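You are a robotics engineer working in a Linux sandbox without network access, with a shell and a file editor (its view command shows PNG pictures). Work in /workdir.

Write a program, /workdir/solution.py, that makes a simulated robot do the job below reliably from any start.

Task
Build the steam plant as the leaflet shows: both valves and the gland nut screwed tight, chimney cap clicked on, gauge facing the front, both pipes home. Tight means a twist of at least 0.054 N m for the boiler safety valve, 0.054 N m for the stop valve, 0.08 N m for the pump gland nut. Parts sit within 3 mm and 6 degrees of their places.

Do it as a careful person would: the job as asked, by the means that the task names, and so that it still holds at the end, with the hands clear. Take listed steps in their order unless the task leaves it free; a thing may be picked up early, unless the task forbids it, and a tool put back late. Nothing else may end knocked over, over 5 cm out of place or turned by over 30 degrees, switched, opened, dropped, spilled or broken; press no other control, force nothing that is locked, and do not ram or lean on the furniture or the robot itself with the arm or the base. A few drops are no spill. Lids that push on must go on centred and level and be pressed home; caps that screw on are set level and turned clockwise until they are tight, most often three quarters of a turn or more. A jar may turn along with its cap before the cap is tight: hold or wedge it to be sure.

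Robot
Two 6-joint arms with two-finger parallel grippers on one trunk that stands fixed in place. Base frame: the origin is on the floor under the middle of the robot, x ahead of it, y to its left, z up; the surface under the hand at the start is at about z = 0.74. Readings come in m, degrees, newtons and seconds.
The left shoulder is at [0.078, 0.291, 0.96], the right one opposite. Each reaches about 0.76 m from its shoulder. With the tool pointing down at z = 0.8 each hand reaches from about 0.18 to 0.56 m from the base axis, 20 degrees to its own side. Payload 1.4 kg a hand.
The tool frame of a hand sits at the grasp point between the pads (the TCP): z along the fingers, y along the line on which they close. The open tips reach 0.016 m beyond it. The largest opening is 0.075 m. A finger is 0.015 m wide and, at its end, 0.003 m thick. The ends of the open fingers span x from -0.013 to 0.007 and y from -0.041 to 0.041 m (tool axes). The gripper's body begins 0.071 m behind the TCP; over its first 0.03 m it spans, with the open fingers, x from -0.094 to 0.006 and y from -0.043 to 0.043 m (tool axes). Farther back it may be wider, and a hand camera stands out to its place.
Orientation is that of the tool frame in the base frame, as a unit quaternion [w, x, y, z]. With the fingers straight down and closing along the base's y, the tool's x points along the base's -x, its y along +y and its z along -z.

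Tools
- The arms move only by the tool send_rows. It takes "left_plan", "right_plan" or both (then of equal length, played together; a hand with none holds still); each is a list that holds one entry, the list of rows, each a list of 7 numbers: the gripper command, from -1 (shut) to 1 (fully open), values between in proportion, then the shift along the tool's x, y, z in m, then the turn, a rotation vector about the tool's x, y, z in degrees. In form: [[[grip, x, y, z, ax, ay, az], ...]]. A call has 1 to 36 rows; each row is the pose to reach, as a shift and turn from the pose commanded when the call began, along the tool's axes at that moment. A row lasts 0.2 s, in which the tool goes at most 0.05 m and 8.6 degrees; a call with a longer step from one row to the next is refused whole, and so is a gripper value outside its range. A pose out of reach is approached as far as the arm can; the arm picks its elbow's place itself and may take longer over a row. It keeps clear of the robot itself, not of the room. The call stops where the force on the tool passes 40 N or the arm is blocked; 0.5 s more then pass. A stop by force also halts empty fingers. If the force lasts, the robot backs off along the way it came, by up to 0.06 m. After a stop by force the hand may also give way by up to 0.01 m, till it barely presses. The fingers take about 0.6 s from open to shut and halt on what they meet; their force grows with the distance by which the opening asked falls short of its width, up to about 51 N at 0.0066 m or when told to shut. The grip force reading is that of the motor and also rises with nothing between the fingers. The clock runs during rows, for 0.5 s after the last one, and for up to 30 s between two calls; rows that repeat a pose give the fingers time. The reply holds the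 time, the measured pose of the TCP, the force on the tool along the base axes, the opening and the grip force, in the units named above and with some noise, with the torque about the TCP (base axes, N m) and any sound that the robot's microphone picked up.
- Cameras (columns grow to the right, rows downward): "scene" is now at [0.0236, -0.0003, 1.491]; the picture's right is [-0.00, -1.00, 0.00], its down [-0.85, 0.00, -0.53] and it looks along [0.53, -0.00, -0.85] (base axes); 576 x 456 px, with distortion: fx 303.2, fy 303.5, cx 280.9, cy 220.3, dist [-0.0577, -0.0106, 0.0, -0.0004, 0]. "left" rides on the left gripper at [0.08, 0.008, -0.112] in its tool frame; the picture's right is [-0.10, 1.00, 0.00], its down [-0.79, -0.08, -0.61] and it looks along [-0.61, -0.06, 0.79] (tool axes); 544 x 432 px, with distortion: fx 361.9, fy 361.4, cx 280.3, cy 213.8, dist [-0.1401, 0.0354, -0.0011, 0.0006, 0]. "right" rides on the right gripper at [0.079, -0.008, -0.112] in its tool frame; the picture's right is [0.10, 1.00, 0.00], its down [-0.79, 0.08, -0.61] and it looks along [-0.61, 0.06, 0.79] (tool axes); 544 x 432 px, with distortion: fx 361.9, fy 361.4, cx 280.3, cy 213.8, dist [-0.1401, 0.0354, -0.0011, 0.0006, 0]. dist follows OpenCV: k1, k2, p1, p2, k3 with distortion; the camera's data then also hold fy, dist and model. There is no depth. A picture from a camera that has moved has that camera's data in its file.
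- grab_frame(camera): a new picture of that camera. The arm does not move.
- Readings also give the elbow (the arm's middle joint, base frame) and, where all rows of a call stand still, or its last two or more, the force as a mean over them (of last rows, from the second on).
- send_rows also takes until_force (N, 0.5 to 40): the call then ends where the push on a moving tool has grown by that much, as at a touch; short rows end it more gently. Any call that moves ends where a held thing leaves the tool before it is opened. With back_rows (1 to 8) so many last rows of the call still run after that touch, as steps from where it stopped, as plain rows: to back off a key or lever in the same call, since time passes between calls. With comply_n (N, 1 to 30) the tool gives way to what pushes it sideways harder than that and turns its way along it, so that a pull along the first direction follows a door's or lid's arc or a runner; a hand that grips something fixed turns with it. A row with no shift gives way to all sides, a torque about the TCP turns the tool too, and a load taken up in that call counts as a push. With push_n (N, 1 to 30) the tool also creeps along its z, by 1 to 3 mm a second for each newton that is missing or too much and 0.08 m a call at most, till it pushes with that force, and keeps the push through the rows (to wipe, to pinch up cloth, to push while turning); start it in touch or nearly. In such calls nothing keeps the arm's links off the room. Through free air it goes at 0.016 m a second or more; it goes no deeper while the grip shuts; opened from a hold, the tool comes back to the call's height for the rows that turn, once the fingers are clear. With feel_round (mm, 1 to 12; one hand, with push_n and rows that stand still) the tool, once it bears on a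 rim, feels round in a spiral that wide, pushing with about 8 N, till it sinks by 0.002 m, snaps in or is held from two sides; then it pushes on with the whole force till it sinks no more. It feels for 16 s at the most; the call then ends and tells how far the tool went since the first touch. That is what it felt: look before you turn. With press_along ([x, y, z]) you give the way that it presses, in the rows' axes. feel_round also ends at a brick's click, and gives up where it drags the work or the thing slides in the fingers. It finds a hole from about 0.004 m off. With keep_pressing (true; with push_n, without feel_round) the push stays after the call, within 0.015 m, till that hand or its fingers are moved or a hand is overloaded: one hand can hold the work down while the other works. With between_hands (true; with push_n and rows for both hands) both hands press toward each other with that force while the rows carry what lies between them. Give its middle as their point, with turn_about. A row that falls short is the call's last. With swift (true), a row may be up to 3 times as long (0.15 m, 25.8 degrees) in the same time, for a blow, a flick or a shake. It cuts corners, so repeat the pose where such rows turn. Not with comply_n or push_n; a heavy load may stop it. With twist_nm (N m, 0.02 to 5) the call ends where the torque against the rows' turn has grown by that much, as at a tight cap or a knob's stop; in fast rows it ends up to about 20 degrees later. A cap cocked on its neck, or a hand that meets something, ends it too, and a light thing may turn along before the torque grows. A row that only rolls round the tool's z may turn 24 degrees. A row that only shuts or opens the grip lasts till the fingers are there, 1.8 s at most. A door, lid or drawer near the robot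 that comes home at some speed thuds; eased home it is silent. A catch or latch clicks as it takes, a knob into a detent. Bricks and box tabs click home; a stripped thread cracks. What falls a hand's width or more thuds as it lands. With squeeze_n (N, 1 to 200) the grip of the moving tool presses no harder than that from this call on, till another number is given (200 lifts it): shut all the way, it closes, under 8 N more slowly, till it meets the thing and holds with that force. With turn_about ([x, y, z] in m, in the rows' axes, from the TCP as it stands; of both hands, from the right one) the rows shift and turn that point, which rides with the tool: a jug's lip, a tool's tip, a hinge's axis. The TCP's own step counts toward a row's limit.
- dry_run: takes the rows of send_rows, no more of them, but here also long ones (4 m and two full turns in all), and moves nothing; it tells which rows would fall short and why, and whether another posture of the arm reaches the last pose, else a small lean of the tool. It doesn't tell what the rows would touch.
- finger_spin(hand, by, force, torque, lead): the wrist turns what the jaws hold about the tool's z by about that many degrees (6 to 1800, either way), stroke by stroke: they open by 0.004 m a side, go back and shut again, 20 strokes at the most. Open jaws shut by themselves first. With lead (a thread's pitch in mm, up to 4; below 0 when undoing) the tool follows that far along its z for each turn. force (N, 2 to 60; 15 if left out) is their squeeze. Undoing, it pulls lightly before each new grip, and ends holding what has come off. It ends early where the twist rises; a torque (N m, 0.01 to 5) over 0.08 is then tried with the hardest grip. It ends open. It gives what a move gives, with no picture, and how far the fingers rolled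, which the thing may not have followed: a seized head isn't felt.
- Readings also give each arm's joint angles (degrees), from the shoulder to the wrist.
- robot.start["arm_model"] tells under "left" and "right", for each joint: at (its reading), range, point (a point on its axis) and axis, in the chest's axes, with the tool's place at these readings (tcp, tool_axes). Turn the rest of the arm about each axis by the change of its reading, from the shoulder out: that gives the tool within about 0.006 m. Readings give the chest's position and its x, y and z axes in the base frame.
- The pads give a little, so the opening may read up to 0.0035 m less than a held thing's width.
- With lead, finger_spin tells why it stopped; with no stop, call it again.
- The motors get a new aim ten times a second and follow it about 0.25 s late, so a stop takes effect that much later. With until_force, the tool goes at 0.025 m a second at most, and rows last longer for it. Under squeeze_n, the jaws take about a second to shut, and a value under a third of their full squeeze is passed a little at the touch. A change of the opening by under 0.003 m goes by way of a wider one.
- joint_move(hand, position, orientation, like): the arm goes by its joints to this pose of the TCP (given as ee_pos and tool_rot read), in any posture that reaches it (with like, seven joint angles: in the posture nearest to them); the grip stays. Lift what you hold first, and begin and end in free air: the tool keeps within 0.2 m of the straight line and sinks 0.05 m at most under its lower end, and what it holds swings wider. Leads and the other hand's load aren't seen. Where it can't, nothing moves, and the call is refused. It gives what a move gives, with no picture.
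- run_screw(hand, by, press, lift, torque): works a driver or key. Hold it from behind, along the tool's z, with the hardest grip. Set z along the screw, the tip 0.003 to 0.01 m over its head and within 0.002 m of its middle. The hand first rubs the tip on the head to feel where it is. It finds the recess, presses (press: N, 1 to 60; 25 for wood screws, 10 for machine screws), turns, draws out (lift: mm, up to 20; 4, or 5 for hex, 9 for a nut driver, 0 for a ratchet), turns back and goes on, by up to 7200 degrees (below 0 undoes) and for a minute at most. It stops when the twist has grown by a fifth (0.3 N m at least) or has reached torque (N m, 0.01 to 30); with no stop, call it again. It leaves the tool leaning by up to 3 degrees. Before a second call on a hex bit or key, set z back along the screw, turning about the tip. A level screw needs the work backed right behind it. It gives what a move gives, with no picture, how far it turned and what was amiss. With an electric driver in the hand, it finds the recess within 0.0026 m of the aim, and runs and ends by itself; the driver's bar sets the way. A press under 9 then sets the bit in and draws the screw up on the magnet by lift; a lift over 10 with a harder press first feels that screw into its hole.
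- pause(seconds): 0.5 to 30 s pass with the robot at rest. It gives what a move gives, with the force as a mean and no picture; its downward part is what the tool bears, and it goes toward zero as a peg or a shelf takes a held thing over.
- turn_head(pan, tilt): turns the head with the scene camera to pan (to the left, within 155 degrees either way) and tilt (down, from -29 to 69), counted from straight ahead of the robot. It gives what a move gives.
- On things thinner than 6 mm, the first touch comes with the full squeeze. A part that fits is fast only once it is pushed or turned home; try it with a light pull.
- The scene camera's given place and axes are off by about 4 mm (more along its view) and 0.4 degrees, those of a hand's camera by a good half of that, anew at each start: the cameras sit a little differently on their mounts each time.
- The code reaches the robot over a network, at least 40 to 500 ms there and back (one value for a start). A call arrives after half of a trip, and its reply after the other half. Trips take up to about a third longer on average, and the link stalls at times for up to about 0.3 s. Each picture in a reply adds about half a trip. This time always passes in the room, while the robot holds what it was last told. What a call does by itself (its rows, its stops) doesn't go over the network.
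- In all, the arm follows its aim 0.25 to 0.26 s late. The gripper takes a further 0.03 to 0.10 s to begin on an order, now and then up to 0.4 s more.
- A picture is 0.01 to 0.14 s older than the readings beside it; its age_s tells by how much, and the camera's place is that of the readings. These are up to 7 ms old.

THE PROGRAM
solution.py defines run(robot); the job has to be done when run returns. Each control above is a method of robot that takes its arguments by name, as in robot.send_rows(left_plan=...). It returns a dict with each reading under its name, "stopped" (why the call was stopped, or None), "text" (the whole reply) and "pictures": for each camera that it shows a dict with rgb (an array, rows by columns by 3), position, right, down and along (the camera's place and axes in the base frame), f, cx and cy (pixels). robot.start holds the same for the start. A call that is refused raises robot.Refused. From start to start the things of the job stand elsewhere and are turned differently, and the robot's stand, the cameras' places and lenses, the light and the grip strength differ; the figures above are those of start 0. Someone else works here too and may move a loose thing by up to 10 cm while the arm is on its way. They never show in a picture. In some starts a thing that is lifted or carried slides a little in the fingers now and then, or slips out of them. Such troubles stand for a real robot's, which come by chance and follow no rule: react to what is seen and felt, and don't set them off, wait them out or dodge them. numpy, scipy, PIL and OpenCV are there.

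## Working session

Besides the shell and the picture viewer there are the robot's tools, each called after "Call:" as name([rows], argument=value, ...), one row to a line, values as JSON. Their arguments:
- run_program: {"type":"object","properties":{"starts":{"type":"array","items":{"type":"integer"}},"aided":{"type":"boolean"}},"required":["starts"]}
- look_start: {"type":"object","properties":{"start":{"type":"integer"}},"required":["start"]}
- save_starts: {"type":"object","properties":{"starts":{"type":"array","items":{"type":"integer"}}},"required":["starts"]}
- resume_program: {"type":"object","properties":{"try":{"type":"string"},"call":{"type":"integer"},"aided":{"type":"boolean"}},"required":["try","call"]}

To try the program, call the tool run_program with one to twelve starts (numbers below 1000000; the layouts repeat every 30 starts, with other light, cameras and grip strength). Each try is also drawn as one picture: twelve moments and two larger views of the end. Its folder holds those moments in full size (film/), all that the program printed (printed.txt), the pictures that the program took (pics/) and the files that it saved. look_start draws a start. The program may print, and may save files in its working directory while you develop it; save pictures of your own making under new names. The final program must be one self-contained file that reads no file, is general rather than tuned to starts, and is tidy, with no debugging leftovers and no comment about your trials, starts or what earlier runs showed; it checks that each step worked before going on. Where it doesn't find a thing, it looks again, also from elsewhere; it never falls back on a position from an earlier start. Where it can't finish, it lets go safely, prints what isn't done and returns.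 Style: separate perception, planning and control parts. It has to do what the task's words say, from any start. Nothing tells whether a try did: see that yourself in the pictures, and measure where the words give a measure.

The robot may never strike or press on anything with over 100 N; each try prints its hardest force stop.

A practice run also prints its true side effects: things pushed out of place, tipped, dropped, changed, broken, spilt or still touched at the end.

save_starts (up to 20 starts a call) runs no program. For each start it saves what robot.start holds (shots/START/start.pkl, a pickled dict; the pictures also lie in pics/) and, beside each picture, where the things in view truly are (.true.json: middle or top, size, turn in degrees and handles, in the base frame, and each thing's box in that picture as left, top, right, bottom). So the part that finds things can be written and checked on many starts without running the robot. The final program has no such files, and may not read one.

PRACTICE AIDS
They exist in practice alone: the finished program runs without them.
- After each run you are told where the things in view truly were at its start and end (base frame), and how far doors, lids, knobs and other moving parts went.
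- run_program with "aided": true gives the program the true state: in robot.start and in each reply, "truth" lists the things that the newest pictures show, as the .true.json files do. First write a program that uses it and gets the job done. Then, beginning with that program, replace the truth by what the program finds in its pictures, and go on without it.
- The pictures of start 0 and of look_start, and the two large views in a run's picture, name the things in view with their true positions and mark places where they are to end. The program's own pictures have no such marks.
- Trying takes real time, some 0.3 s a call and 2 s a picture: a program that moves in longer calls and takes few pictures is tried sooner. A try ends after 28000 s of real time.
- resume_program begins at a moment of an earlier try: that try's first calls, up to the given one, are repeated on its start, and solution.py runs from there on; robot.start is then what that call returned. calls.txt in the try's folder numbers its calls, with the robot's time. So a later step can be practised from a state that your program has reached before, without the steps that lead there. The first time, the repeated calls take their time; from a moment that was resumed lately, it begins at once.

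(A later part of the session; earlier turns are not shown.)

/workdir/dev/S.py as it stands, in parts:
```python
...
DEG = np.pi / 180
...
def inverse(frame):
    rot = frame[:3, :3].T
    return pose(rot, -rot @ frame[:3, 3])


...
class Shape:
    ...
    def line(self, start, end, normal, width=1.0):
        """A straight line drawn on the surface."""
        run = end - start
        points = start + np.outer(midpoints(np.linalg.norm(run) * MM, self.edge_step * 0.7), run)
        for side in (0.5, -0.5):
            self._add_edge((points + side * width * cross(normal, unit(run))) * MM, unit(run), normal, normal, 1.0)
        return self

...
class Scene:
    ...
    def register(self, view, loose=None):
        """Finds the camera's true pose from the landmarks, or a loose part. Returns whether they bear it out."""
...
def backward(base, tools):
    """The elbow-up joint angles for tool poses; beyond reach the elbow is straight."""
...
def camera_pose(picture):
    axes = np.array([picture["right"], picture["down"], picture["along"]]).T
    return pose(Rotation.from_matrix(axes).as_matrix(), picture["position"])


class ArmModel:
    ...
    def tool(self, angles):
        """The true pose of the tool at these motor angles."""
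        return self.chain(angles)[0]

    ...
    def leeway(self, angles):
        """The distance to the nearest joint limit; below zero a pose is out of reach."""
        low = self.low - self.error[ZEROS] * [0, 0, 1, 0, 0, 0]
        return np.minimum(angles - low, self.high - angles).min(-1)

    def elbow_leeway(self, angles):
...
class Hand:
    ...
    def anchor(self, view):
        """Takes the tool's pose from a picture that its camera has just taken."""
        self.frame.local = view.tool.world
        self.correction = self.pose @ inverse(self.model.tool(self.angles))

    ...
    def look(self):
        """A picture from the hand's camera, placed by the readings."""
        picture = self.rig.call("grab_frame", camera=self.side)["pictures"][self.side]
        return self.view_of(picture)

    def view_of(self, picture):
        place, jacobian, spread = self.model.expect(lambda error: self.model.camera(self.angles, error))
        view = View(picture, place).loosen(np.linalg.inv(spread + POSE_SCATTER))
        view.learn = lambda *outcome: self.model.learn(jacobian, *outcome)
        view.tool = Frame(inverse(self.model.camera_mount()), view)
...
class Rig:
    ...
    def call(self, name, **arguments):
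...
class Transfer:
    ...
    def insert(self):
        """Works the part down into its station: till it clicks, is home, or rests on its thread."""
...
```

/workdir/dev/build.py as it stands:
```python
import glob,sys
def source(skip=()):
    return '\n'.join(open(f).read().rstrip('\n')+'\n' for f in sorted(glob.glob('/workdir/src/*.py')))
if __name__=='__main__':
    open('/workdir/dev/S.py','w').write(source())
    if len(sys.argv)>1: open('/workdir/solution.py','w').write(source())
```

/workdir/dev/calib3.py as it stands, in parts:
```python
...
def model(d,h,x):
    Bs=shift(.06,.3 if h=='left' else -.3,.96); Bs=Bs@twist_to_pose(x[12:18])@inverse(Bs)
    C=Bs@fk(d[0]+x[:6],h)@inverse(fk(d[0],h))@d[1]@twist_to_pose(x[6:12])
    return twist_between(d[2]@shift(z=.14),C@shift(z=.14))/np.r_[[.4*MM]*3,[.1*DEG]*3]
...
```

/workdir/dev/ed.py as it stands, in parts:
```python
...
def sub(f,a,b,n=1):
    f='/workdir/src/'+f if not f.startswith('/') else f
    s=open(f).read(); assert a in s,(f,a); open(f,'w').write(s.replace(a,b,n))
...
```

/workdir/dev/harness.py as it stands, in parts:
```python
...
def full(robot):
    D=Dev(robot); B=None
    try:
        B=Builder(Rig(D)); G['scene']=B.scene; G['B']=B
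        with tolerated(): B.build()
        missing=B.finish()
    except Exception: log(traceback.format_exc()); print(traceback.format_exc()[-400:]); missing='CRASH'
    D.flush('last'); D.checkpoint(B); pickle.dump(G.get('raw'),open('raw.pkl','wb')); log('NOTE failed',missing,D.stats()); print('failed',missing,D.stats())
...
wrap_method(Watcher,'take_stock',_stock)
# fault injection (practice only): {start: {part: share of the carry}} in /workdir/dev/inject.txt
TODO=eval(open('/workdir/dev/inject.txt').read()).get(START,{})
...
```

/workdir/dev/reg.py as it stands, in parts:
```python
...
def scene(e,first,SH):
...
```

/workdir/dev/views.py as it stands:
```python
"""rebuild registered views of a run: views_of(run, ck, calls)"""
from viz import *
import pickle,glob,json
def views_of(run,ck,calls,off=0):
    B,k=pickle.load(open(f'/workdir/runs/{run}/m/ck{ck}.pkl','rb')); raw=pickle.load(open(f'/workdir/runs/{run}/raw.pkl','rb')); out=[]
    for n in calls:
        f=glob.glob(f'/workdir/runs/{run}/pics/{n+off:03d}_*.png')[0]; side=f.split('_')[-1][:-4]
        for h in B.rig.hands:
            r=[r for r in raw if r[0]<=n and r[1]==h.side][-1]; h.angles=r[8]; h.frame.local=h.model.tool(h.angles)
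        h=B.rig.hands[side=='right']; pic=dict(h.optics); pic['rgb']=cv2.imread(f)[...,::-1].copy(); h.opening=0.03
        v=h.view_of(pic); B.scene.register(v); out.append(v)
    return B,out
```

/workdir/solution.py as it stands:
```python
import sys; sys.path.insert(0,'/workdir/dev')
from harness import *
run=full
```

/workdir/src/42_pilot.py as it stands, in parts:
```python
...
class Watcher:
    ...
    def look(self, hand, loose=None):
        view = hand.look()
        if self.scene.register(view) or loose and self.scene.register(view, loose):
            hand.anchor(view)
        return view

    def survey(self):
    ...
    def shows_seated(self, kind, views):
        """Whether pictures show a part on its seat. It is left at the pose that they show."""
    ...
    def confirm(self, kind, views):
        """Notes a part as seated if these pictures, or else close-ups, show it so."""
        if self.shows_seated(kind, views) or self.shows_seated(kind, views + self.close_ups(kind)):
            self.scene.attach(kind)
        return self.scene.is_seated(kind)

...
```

View /tmp/v.jpg

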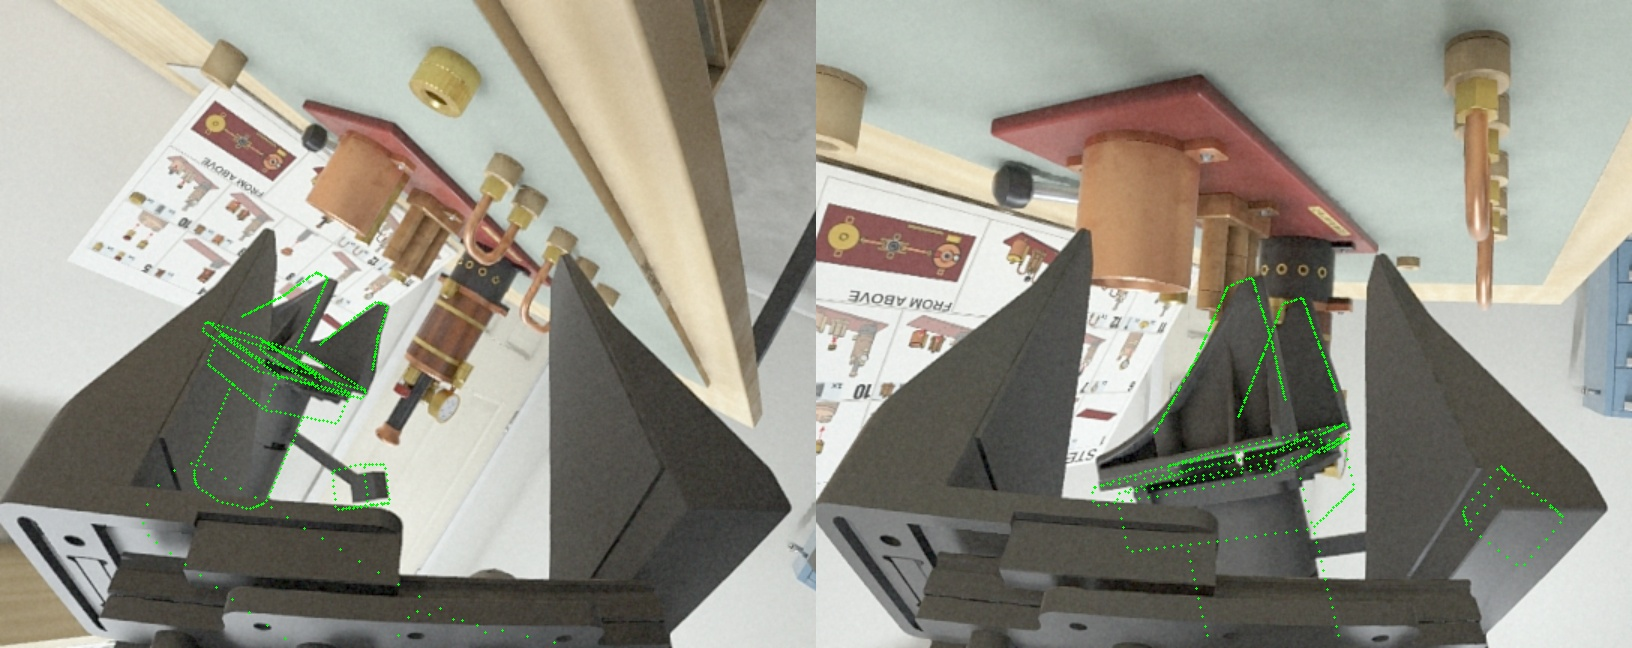

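```bash
cd /workdir && cat > /tmp/q1.py <<'E'
import pickle,glob,numpy as np,cv2
from S import *
R=[]
for f in sorted(glob.glob('/workdir/runs/0[23]*_start*/raw.pkl')):
    run=f.split('/')[-2]
    if run<'027': continue
    raw=pickle.load(open(f,'rb'))
    if not raw: continue
    for n,side,fn,load,q,aim,lead,aim2,q2,F,T in raw:
        if fn=='follow' and not load and aim2[3]/DEG>-30: R.append(np.r_[aim2/DEG,q2/DEG,lead/DEG])
R=np.array(R); print(len(R))
im=np.full((600,1000,3),255,np.uint8)
for r in R:
    lag=r[3]-r[9]-r[15]
    c=(0,160,0) if lag<1 else (0,200,255) if lag<2.5 else (0,0,255)
    cv2.circle(im,(int((r[2]+75)*12),int(-r[3]*19+10)),3,c,-1)
    if lag>=2.5: cv2.line(im,(int((r[2]+75)*12),int(-r[3]*19+10)),(int((r[8]+75)*12),int(-r[9]*19+10)),(0,0,255))
for x in range(-70,10,10): cv2.putText(im,str(x),((x+75)*12,595),0,.5,(0,0,0)); cv2.line(im,((x+75)*12,0),((x+75)*12,600),(200,200,200))
for y in range(0,-30,-5): cv2.putText(im,str(y),(0,-y*19+10),0,.5,(0,0,0)); cv2.line(im,(0,-y*19+10),(1000,-y*19+10),(200,200,200))
cv2.imwrite('/tmp/v.jpg',im)
E
dev/py /tmp/q1.py
```

```text
3908
```

View /tmp/v.jpg

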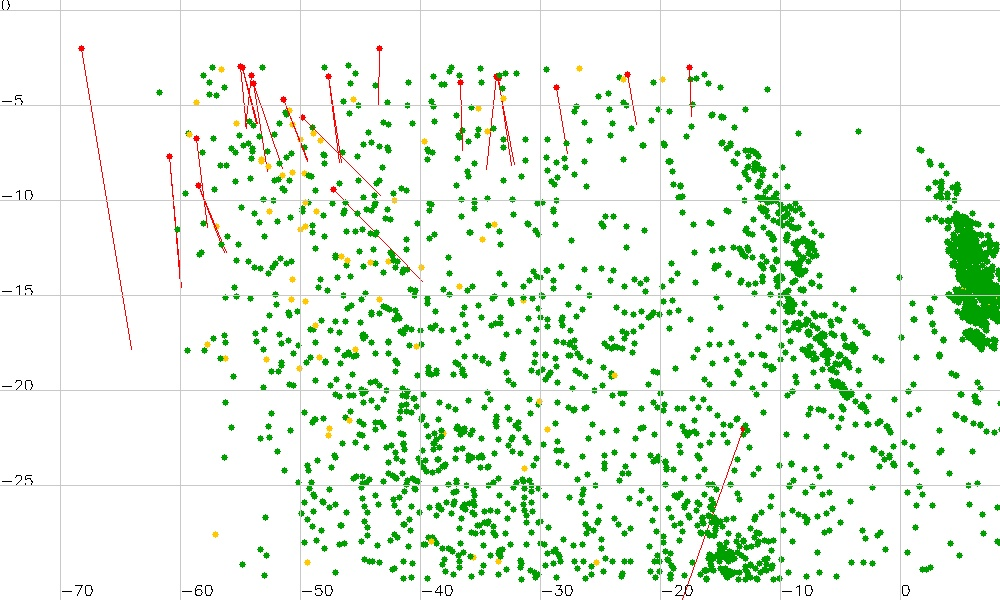

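```bash
cd /workdir && cat > /tmp/q1.py <<'E'
from t_find import *
np.set_printoptions(precision=1,suppress=True,linewidth=200)
out=[]
for f in sorted(glob.glob('/workdir/runs/0[23]*_start*/raw.pkl')):
    run=f.split('/')[-2]
    if run<'028': continue
    raw=pickle.load(open(f,'rb'))
    if not raw: continue
    ck=max(glob.glob(f'/workdir/runs/{run}/m/ck*.pkl'),key=lambda s:int(s.split('ck')[-1][:-4]))
    try: B,k=pickle.load(open(ck,'rb'))
    except Exception as e: continue
    for h in B.rig.hands:
        rs=[r for r in raw if r[1]==h.side and r[2]=='follow' and not r[3]]
        top=max(rs,key=lambda r:r[8][3]); st=[r[8][3]/DEG for r in rs if r[7][3]>-20*DEG and (r[7]-r[8]-r[6])[3]>2.5*DEG]
        if top[7][3]>-8*DEG or st: out.append((h.model.error[ZEROS][3]/DEG,run,h.side,round(top[8][3]/DEG,1),round(top[7][3]/DEG,1),np.array(st)))
for o in sorted(out,key=lambda o:o[0]): print(round(o[0],1),*o[1:])
E
dev/py /tmp/q1.py | tail -42
```

```text
-2.3 030_start133 right -5.6 -5.1 []
-2.2 029_start118 left -3.5 -3.5 []
-2.2 030_start148 left -4.8 -3.9 []
-2.2 030_start118 left -4.8 -3.9 []
-2.1 028_start28 left -3.3 -3.2 []
-1.8 028_start27 right -7.8 -7.3 []
-1.8 029_start99 left -4.5 -3.8 []
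-1.6 029_start118 right -7.7 -8.0 []
-1.5 029_start94 right -7.1 -6.0 []
-1.4 030_start93 left -6.2 -5.8 []
-1.3 029_start93 left -5.8 -5.2 []
-0.9 029_start99 right -3.8 -3.4 []
-0.8 028_start24 left -7.5 -6.7 []
-0.7 030_start144 left -4.4 -3.4 []
-0.5 029_start93 right -2.9 -3.0 []
-0.4 029_start90 right -5.2 -4.3 []
-0.3 028_start26 right -7.0 -7.2 []
-0.3 028_start2 left -4.7 -3.7 []
0.0 028_start6 left -2.5 -3.0 []
0.0 028_start27 left -4.0 -3.0 []
0.1 028_start1 right -7.3 -6.5 []
0.6 028_start24 right -5.5 -5.0 []
0.7 028_start23 right -4.9 -4.4 []
0.9 030_start144 right -5.2 -4.9 []
0.9 029_start95 right -8.1 -7.3 []
1.0 028_start26 left -4.2 -3.6 []
1.4 029_start97 left -3.3 -3.0 []
1.4 030_start97 right -5.5 -5.1 []
1.5 030_start97 left -3.3 -3.3 []
1.6 028_start20 right -6.1 -4.9 []
1.8 028_start23 left -6.9 -6.8 []
2.0 030_start133 left -6.8 -6.6 []
2.1 029_start112 right -6.0 -3.0 [-6. -6.]
2.1 030_start142 right -8.1 -7.8 []
2.2 028_start22 right -6.2 -3.4 [-6.2]
2.6 029_start102 left -8.1 -7.8 []
3.7 028_start1 left -7.4 -3.8 [-7.4]
3.7 030_start142 left -7.0 -6.8 []
3.8 030_start98 left -3.9 -3.4 [-7.9 -8.  -5.6 -5.6 -8.  -8. ]
3.9 029_start98 left -6.0 -3.7 [ -6.   -6.  -11.5 -11.4 -12.8 -12.8]
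4.0 028_start8 left -4.0 -3.1 []
4.1 030_start128 left -4.2 -3.9 [ -8.4  -8.5 -14.5 -14.6]
```

```bash
cd /workdir && cat > /tmp/e.py <<'E'
import sys; sys.path.insert(0,'/workdir/dev')
from ed import *
sub('30_arm','''        low = self.low - self.error[ZEROS] * [0, 0, 1, 0, 0, 0]
        return np.minimum(angles - low, self.high - angles).min(-1)''','''        low = self.low - self.error[ZEROS] * [0, 0, 1, 0, 0, 0]
        high = self.high - self.error[ZEROS].clip(0) * [0, 0, 0, 1.7, 0, 0]
        return np.minimum(angles - low, high - angles).min(-1)''')
sub('40_hand','''        picture = self.rig.call("grab_frame", camera=self.side)["pictures"][self.side]
        return self.view_of(picture)

    def view_of(self, picture):
''','''        picture = self.rig.call("grab_frame", camera=self.side)["pictures"][self.side]
        self.angles = backward(self.model.base, camera_pose(picture) @ inverse(self.model.mount))
        self.frame.local = self.correction @ self.model.tool(self.angles)
        return self.view_of(picture)

    def view_of(self, picture):
''')
sub('42_pilot','''        view = hand.look()
        if self.scene.register(view) or loose and self.scene.register(view, loose):
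            hand.anchor(view)
        return view
''','''        """A picture from a hand, placed by what it shows. If that fails, a second one is taken."""
        for is_last in False, True:
            view = hand.look()
            if self.scene.register(view) or loose and self.scene.register(view, loose):
                hand.anchor(view)
            if view.is_placed or is_last:
                return view
            self.rig.call("pause", seconds=1)
''')
sub('42_pilot','''        if self.shows_seated(kind, views) or self''','''        views = [view for view in views if view.is_placed]
        if views and self.shows_seated(kind, views) or self''')
E
cat dev/ed.py | head -20; python3 /tmp/e.py; grep -n "def confirm" -A8 src/42_pilot.py
```

```text
import re
def sub(f,a,b,n=1):
    f='/workdir/src/'+f if not f.startswith('/') else f
    s=open(f).read(); assert a in s,(f,a); open(f,'w').write(s.replace(a,b,n))
def method(f,name,new,cls=None):
    """replace (or, with an empty text, delete) a method or function"""
    f='/workdir/src/'+f; s=open(f).read(); k=s.index('class '+cls) if cls else 0
    m=re.compile(r'^( *)def %s\('%name,re.M).search(s,k); ind=len(m.group(1)); i=m.start()
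    if s[:i].rstrip('\n').split('\n')[-1].strip().startswith('@'): i=s.rindex('\n',0,i-1)+1
    e=re.compile(r'\n\n+(?= {0,%d}\S)'%ind).search(s,m.end()); j=e.start() if e else len(s.rstrip('\n'))
    new=new.strip('\n')
    s=s[:i]+new+s[j:] if new else s[:i].rstrip('\n')+s[j:]
    open(f,'w').write(s)
264:    def confirm(self, kind, views):
265-        """Notes a part as seated if these pictures, or else close-ups, show it so."""
266-        if self.shows_seated(kind, views) or self.shows_seated(kind, views + self.close_ups(kind)):
267-            self.scene.attach(kind)
268-        return self.scene.is_seated(kind)
269-
270-    def review(self, skipped=()):
271-        """Checks that the parts which can be seen are still on their seats."""
272-        self.rig.has_knocked = FalseTraceback (most recent call last):
  File "/tmp/e.py", line 3, in <module>
    sub('30_arm','''        low = self.low - self.error[ZEROS] * [0, 0, 1, 0, 0, 0]
    ~~~^^^^^^^^^^^^^^^^^^^^^^^^^^^^^^^^^^^^^^^^^^^^^^^^^^^^^^^^^^^^^^^^^^^^^^^^^^^^
            return np.minimum(angles - low, self.high - angles).min(-1)''','''        low = self.low - self.error[ZEROS] * [0, 0, 1, 0, 0, 0]
            ^^^^^^^^^^^^^^^^^^^^^^^^^^^^^^^^^^^^^^^^^^^^^^^^^^^^^^^^^^^^^^^^^^^^^^^^^^^^^^^^^^^^^^^^^^^^^^^^^^^^^^^^^^^^^^^^^^^^^^^^^^^^^^^^^
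            high = self.high - self.error[ZEROS].clip(0) * [0, 0, 0, 1.7, 0, 0]
            ^^^^^^^^^^^^^^^^^^^^^^^^^^^^^^^^^^^^^^^^^^^^^^^^^^^^^^^^^^^^^^^^^^^
            return np.minimum(angles - low, high - angles).min(-1)''')
            ^^^^^^^^^^^^^^^^^^^^^^^^^^^^^^^^^^^^^^^^^^^^^^^^^^^^^^^^^^
  File "/workdir/dev/ed.py", line 4, in sub
    s=open(f).read(); assert a in s,(f,a); open(f,'w').write(s.replace(a,b,n))
      ~~~~^^^
FileNotFoundError: [Errno 2] No such file or directory: '/workdir/src/30_arm'
```

```bash
cd /workdir && sed -i "s/sub('\([0-9a-z_]*\)'/sub('\1.py'/" /tmp/e.py && python3 /tmp/e.py && grep -n "def confirm" -A7 src/42_pilot.py && grep -n "def edge_support" -A8 src/*.py && cat src/28_search.py
```

```text
268:    def confirm(self, kind, views):
269-        """Notes a part as seated if these pictures, or else close-ups, show it so."""
270-        views = [view for view in views if view.is_placed]
271-        if views and self.shows_seated(kind, views) or self.shows_seated(kind, views + self.close_ups(kind)):
272-            self.scene.attach(kind)
273-        return self.scene.is_seated(kind)
274-
275-    def review(self, skipped=()):
src/28_search.py:32:def edge_support(outlines):
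src/28_search.py-33-    outlines = list(outlines)
src/28_search.py-34-    return sum(o.support() * len(o) for o in outlines) / (sum(map(len, outlines)) + 10)
src/28_search.py-35-
src/28_search.py-36-
src/28_search.py-37-def overlap(body, others):
src/28_search.py-38-    """The share of a body that lies within other parts."""
src/28_search.py-39-    points = carry(body.world, body.shape.skin[::len(body.shape.skin) // 40])
src/28_search.py-40-    inside = np.zeros(len(points), bool)

# =============================================================================
# Perception: finding the parts
# =============================================================================

VOXEL, LAYER, LAYERS = 4 * MM, 5 * MM, 18
LEAST_QUALITY, SURE_QUALITY, COLOUR_CREDIT = 0.55, 0.75, 0.15


def shown_share(view, body, others):
    points = carry(body.world, body.shape.skin[::len(body.shape.skin) // 16])
    return view.sees(points, others).mean() if view.may_show(body) else 0.0


def best_views(views, body, others, count):
    """Views that show the body large and from different sides."""
    sights = np.array([view.world[:3, 3] - body.middle for view in views])
    worth = np.array([shown_share(view, body, others) * view.focal[0] for view in views])
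    worth, chosen = worth / np.linalg.norm(sights, axis=1), []
    while len(chosen) < count and worth.max() > 0:
        chosen.append(views[worth.argmax()])
        worth *= np.minimum(angle_between(sights, sights[worth.argmax()]) / (40 * DEG), 1) ** 0.5
        worth[views.index(chosen[-1])] = 0
    return chosen


def neighbours(body, bodies, reach=0.12):
    return [other for other in bodies if other.name != body.name
            and np.linalg.norm(other.middle - body.middle) < reach + other.shape.radius < 0.3]


def edge_support(outlines):
    outlines = list(outlines)
    return sum(o.support() * len(o) for o in outlines) / (sum(map(len, outlines)) + 10)


def overlap(body, others):
    """The share of a body that lies within other parts."""
    points = carry(body.world, body.shape.skin[::len(body.shape.skin) // 40])
    inside = np.zeros(len(points), bool)
    for other in others:
        if other.name in KINDS and np.linalg.norm(other.middle - body.middle) < other.shape.radius + body.shape.radius:
            planes = other.shape.planes
            inside |= (carry(inverse(other.world), points) @ planes[:, :3].T + planes[:, 3]).max(1) < -MM
    return inside.mean()


def loosen_on_floor(scene, body, lean, distance=6 * MM, angle=15 * DEG):
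    """Rests a body on the ground and frees it to slide, turn and roll; over a step or in a holder it may lean."""
    level = (np.ptp(scene.ground(carry(body.world, body.shape.hull))) < MM
             and not scene.is_perched(body.shape, body.local))
    is_held = scene.holder_of(body.shape, body.local)
    upright = level and body.local[2, 2] > np.cos((2.5 if is_held else 8) * DEG)
    if upright:
        body.local = pose(align(body.local[:3, 2], UP) @ body.local[:3, :3], body.local[:3, 3])
    body.local = scene.set_down(body.shape, body.local)
    axis, lean = body.local[:3, 2], 0.7 * DEG if upright else 6 * DEG if is_held else 2 * DEG if level else lean
    info = information([distance, distance, MM if level else 2 * MM], 1.0)
    info[3:, 3:] = np.linalg.inv(angle ** 2 * (np.outer(UP, UP) + np.outer(axis, axis)) + lean ** 2 * np.eye(3))
    body.loosen_about(body.local[:3, 3] if is_held else body.middle, info)


def leanings(place):
    """A part's pose in its holder: upright, and leaning to each side."""
    return [place] + [place @ turn(axis, angle * DEG) for axis in (X_AXIS, Y_AXIS) for angle in (13, -13)]


def end_for_end(kind, place):
    """Poses of a lying part with its ends swapped."""
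    centre = kind.shape.skin.mean(0)
    if kind.symmetry == ROUND:
        return [turn(UP, np.pi, carry(place, centre)) @ place @ shift(z=step * MM) for step in (0, 4, -4)]
    return [place @ turn(axis, np.pi, centre) @ shift(z=step * MM)
            for axis in (X_AXIS, Y_AXIS)[:2 // kind.symmetry] for step in (0, 4, -4)]


def right_way_round(best, swapped):
    """The better of a lying part's fits; if the ends differ only by small things, the one that explains more edges."""
    rival = by_quality(swapped)[0]
    if KINDS[best.name].symmetry != ROUND and abs(rival.quality - best.quality) < 0.07:
        return rival if rival.explained > best.explained else best
    return rival if rival.quality > best.quality + 0.01 else best


class Judge:
    """Fits resting parts to registered views and rates the outcome by edges and colours."""

    def __init__(self, scene, views):
        self.scene, self.views = scene, views
        self.evidence = {view: colour_evidence(view, scene) for view in views}

    def colour_match(self, body, views, others):
        """The mean evidence over what the views show of a body."""
        shape, world = body.shape, body.world
        sample = slice(None, None, len(shape.skin) // 200 + 1)
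        normals = shape.skin_normal[sample] @ world[:3, :3].T
        points = carry(world, shape.skin[sample]) + 0.4 * MM * normals
        total, weights = 0.0, 1e-9
        for view in views:
            sight = view.world[:3, 3] - points
            weight = dot(normals, unit(sight)) / np.linalg.norm(sight, axis=1)
            index = np.flatnonzero(weight > 0)
            index = index[view.sees(points[index], others + [body])]
            u, v = np.int32(view.project(points[index]).T + 0.5)
            total += self.evidence[view][v, u, shape.material[sample][index]] @ weight[index]
            weights += weight[index].sum()
        return total / weights / ODDS_SCALE

    def rate(self, body, outlines, others):
        """Notes how well a body looks, less what speaks against its resting so."""
        scene, shape, place = self.scene, body.shape, body.local
        colours = self.colour_match(body, [outline.view for outline in outlines], others)
        doubt = (0.02 * max(abs(scene.rises(shape, place)).min() / MM - 2, 0)
                 + 0.02 * np.clip(scene.imbalance(shape, place) / MM - 3, 0, 10)
                 + 0.6 * max(overlap(body, others) - 0.25, 0) - 0.04 * np.clip(2 * place[2, 2], -1, 1)
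                 + 0.03 * bool(place[2, 2] < 0.999 and scene.holder_of(shape, place)))
        body.quality = edge_support(outlines) + COLOUR_CREDIT * colours - doubt
        body.explained = sum((outline.support() - 0.4) * outline.weight @ outline.weight for outline in outlines)

    def try_pose(self, kind, place, views, others, stages, lean=15 * DEG):
        """Fits a part from a first pose; the body's quality tells how good it looks."""
        body = Body(kind.name, kind.shape, place)
        for spreads in stages:
            loosen_on_floor(self.scene, body, lean)
            outlines, _ = fit([(view, body) for view in views], [body], others, spreads, rounds=3)
        self.rate(body, outlines.values(), others)
        return body

    def follow(self, body):
        """The part at or near the pose that it was last seen in, rated by the first view."""
        kind, others = KINDS[body.name], neighbours(body, self.scene.bodies())

        def fits(places):
            return by_quality(self.try_pose(kind, place, self.views, others, [(5, 2.5), (1.5, 1, 0.7)], 3 * DEG)
                              for place in places)

        def better(best, places, by):
            rivals = fits(places)
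            return rivals[0] if rivals and rivals[0].quality > best.quality + by else best

        best = fits([body.local])[0]
        if kind.name in HOLDERS_ON_BOARD and self.scene.holder_of(kind.shape, best.local):
            best = better(best, leanings(spun_like(self.scene.in_holder(kind.name), best.local)), 0.01)
        best = better(best, self.stepped(kind, best.local, self.views[0]), 0.03)
        if best.quality < 0.8:
            steps = 9 * MM * np.exp(2j * np.pi * np.arange(6) / 6)
            best = better(best, [shift(step.real, step.imag) @ body.local for step in steps]
                          + [turn(UP, yaw * DEG, body.middle) @ body.local for yaw in (20, -20, 40, -40)], 0.06)
        if abs(best.local[2, 2]) < 0.8:
            best = right_way_round(best, fits(end_for_end(kind, best.local) + end_for_end(kind, body.local)))
        if kind.symmetry != ROUND and (best.quality < 0.8 or abs(best.local[2, 2]) < 0.8):
            best = better(best, [best.local @ turn(UP, spin * DEG) for spin in (13, -13, 26, -26)], 0.02)
        self.rate(best, [Outline(self.views[0], best, others)], others)
        return best

    def stepped(self, kind, place, view):
        """Poses that look alike in a view, but rest on top of a holder instead of beside it, or the reverse."""
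        middle = carry(place, kind.shape.middle)
        sight, sign = view.world[:3, 3] - middle, -1 if self.scene.is_perched(kind.shape, place) else 1
        heights = {holder.shape.high[2] for holder in self.scene.holders if place[2, 2] < 0.8
                   and np.linalg.norm((holder.middle - middle)[:2]) < kind.shape.radius + 10 * MM}
        return [shift(*(sign * share * height * sight / sight[2])) @ place for height in heights for share in (0.6, 1)]

    def variants(self, kind, place):
        """Poses that are easily mistaken for this one: spun, end for end, or leaning off the board."""
        middle = carry(place, kind.shape.middle)
        spins = np.arange(0, 360 / kind.symmetry, 30) * DEG if kind.symmetry else [0]
        ends = [place] if place[2, 2] > 0.8 else [
            place, turn(UP if place[2, 2] > -0.8 else X_AXIS, np.pi, middle) @ place]
        places = [end @ turn(UP, spin) for end in ends for spin in spins]
        inset = [self.scene.inset(middle + step * MM, self.scene.board) for step in np.eye(3)]
        if abs(inset[2]) < kind.shape.radius and ends[-1][2, 2] > 0.8:
            axis = ends[-1][:3, 2]
            level = turn(unit(cross(axis, UP)), angle_between(axis, UP), middle) @ ends[-1]
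            steepest = np.arctan2(18 * MM, np.ptp(kind.shape.hull[:, 1]))
            hinge = cross(unit(np.subtract(inset, inset[2])), UP)
            places += [turn(hinge, share * steepest, middle) @ level for share in (0, 0.5, 0.9)]
        return places

    def best_of(self, kind, places):
        """The best-looking body from first poses at one site, or None if the site is hidden."""
        probe = Body(kind.name, kind.shape, places[0])
        others = neighbours(probe, self.scene.bodies())
        views = best_views(self.views, probe, others, 4)
        if not views or max(shown_share(view, probe, others) for view in views) < 0.4:
            return None
        rough = lambda starts: by_quality(
            self.try_pose(kind, place, views[:2], others, [(5, 2.5)]) for place in starts)
        firsts = rough(places)
        seconds = by_quality(firsts[1:] + rough(self.variants(kind, firsts[0].local)
                                                + self.stepped(kind, firsts[0].local, views[0])))
        fine = lambda starts: by_quality(
            self.try_pose(kind, place, views, others, [(3, 1.5), (1, 0.7)]) for place in starts)
        best = fine(body.local for body in seconds[:3])[0]
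        if abs(best.local[2, 2]) < 0.8 and best.quality > LEAST_QUALITY:
            best = right_way_round(best, fine(end_for_end(kind, best.local)))
        return best


def attitudes(kind):
    return [place for rest in resting_poses(kind) for place in turned_poses(kind, rest, 20 * DEG)]


def by_quality(bodies):
    return sorted((body for body in bodies if body), key=lambda body: -body.quality)


class Finder(Judge):
    """Searches a patch of the table for parts."""

    def __init__(self, scene, views, low, high):
        super().__init__(scene, views)
        self.grid = np.stack(np.meshgrid(*map(np.arange, low, high, [VOXEL] * 2), indexing="ij"), -1)
        self.floor = scene.ground(self.grid, ramp=30 * MM)
        self.volume = self.gather_volume()
        behind = carry(inverse(scene.leaflet.world), np.dstack([self.grid, self.floor]))
        self.taken = (behind[..., 1] > -5 * MM) & (abs(behind[..., 0]) < LEAFLET.high[0])
        self.taken |= scene.off_table(self.grid) > 10 * MM

    def gather_volume(self):
        """The views' mean evidence, by material, layer above the floor and place."""
        known = self.scene.holders + list(self.scene.parts.values())
        masks = {view: open_pixels(view, known) * self.scene.table_pixels(view) for view in self.views}
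        volume = np.zeros((len(PART_MATERIALS), LAYERS) + self.floor.shape, np.float32)
        for layer in range(LAYERS):
            points = np.dstack([self.grid, self.floor + (layer + 0.5) * LAYER]).reshape(-1, 3)
            total, weights = np.full((len(points), len(volume)), -0.5, np.float32), np.full(len(points), 0.5)
            for view in self.views:
                local = carry(inverse(view.world), points)
                index = np.flatnonzero(abs(local[:, :2]).max(1) < local[:, 2])
                pixels = view.pixels(local[index])
                inside = view.contains(pixels)
                index, (u, v) = index[inside], np.int32(pixels[inside].T + 0.5)
                weight = masks[view][v, u] * np.minimum(0.3 / local[index, 2], 1)
                total[index] += self.evidence[view][v, u] * np.float32(weight[:, None] / ODDS_SCALE)
                weights[index] += weight
            volume[:, layer] = (total.T / weights).reshape((-1,) + self.floor.shape)
        return volume

    def exclude(self, body):
        """Keeps other parts out of the room that a body takes up."""
        points = carry(body.world, body.shape.skin)
        mask = np.zeros(self.floor.shape, np.uint8)
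        cells = np.int32((points[:, :2] - self.grid[0, 0]) / VOXEL + 0.5)
        cv2.fillConvexPoly(mask, cv2.convexHull(cells[:, ::-1].copy()), 1)
        self.volume[:, :, mask > 0] = np.minimum(self.volume[:, :, mask > 0], -1)

    def colour_scores(self, shape, place):
        """The evidence for a part in this attitude at every place of the grid; all its materials count."""
        shown = np.flatnonzero(shape.skin_normal @ place[2, :3] > -0.5)
        sample = np.random.default_rng(0).choice(shown, 90)
        points, materials = carry(place, shape.skin[sample]), shape.material[sample]
        weights = np.bincount(materials)[materials] ** -0.7
        layers = np.int32(points[:, 2] / LAYER).clip(0, LAYERS - 1)
        cells, pad = np.int32(np.round(points[:, :2] / VOXEL)), 20
        rows, columns = self.floor.shape
        score = np.zeros((rows + 2 * pad, columns + 2 * pad), np.float32)
        for material, layer, (i, j), weight in zip(materials, layers, pad - cells, weights / weights.sum()):
            score[i:i + rows, j:j + columns] += (self.volume[material, layer] + 2) * np.float32(weight)
        return score[pad:-pad, pad:-pad] - 2

    def sites(self, kind):
        """Likely poses of a part, grouped by place, the best first."""
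        found = []
        for place in attitudes(kind):
            score = self.colour_scores(kind.shape, place) - 9 * self.taken + 0.15 * place[2, 2]
            for _ in range(8):
                i, j = np.unravel_index(score.argmax(), score.shape)
                found.append((score[i, j], shift(*self.grid[i, j], self.floor[i, j]) @ place))
                score[max(i - 6, 0):i + 7, max(j - 6, 0):j + 7] = -9
        sites = []
        for score, place in sorted(found, key=lambda entry: -entry[0]):
            middle = carry(place, kind.shape.middle)
            site = next((site for site in sites if np.linalg.norm(site[0] - middle) < 25 * MM), None)
            if site is None and score > -1.2:
                sites.append((middle, [place]))
            elif site is not None and len(site[1]) < 8:
                site[1].append(place)
        return [places for _, places in sites[:16]]

    def on_ledge(self, kind, top):
        """Likely poses of a part that has fallen onto a ledge, by its edges alone."""
        steps = np.array([(x, y, 0) for x, y in itertools.product(range(-26, 27), repeat=2) if np.hypot(x, y) < 27])
        probe = Body(kind.name, kind.shape, shift(*top))
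        views, found = best_views(self.views, probe, neighbours(probe, self.scene.bodies()), 4), []
        for place in attitudes(kind) if views else []:
            body, scores = Body(kind.name, kind.shape, shift(*top) @ place), 0
            for view in views:
                moves = view.project(body.middle + steps * MM) - view.project(body.middle)
                reach, outline = int(min(abs(moves).max() + 1, MAP_MARGIN)), Outline(view, body)
                u, v = np.int32(moves + reach + 0.5).clip(0, 2 * reach).T
                scores += outline.slide(reach, 1.5)[v, u] / (len(outline) + 50)
            for _ in range(2):
                best = scores.argmax()
                found.append((scores[best], shift(*steps[best] * MM) @ body.local))
                scores[np.linalg.norm(steps - steps[best], axis=1) < 10] = -9
        for view in views:
            view.forget()
        return [place for _, place in sorted(found, key=lambda entry: -entry[0])[:10]]

    def find(self, kind):
        """The best-looking pose of a part, or None if nothing looks like it."""
        sites = self.sites(kind)
        if kind.name in HOLDERS_ON_BOARD:
            sites.insert(1, leanings(self.scene.in_holder(kind.name)))
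        found = []
        for count, places in enumerate(sites, 1):
            found = by_quality(found + [self.best_of(kind, places)])
            if found and found[0].quality > max(1.05 - 0.07 * count, SURE_QUALITY):
                return found[0]
        for top, radius in self.scene.ledges():
            is_own = kind.name in HOLDERS_ON_BOARD and abs(self.scene.in_holder(kind.name)[:3, 3] - top).max() < 0.03
            places = (is_own or radius == BOILER_TOP_RADIUS) and self.on_ledge(kind, top)
            found = by_quality(found + [places and self.best_of(kind, places)])
        return found[0] if found and found[0].quality > LEAST_QUALITY else None
```

```bash
cd /workdir && echo '{}' > dev/inject.txt && python3 dev/build.py && cp dev/stub.txt solution.py && rm -rf /tmp/src_031 && cp -r src /tmp/src_031 && df -h /workdir | tail -1 && du -sh runs
```

```text
/dev/vda        252G   30G   52G  37% /
29G	runs
```

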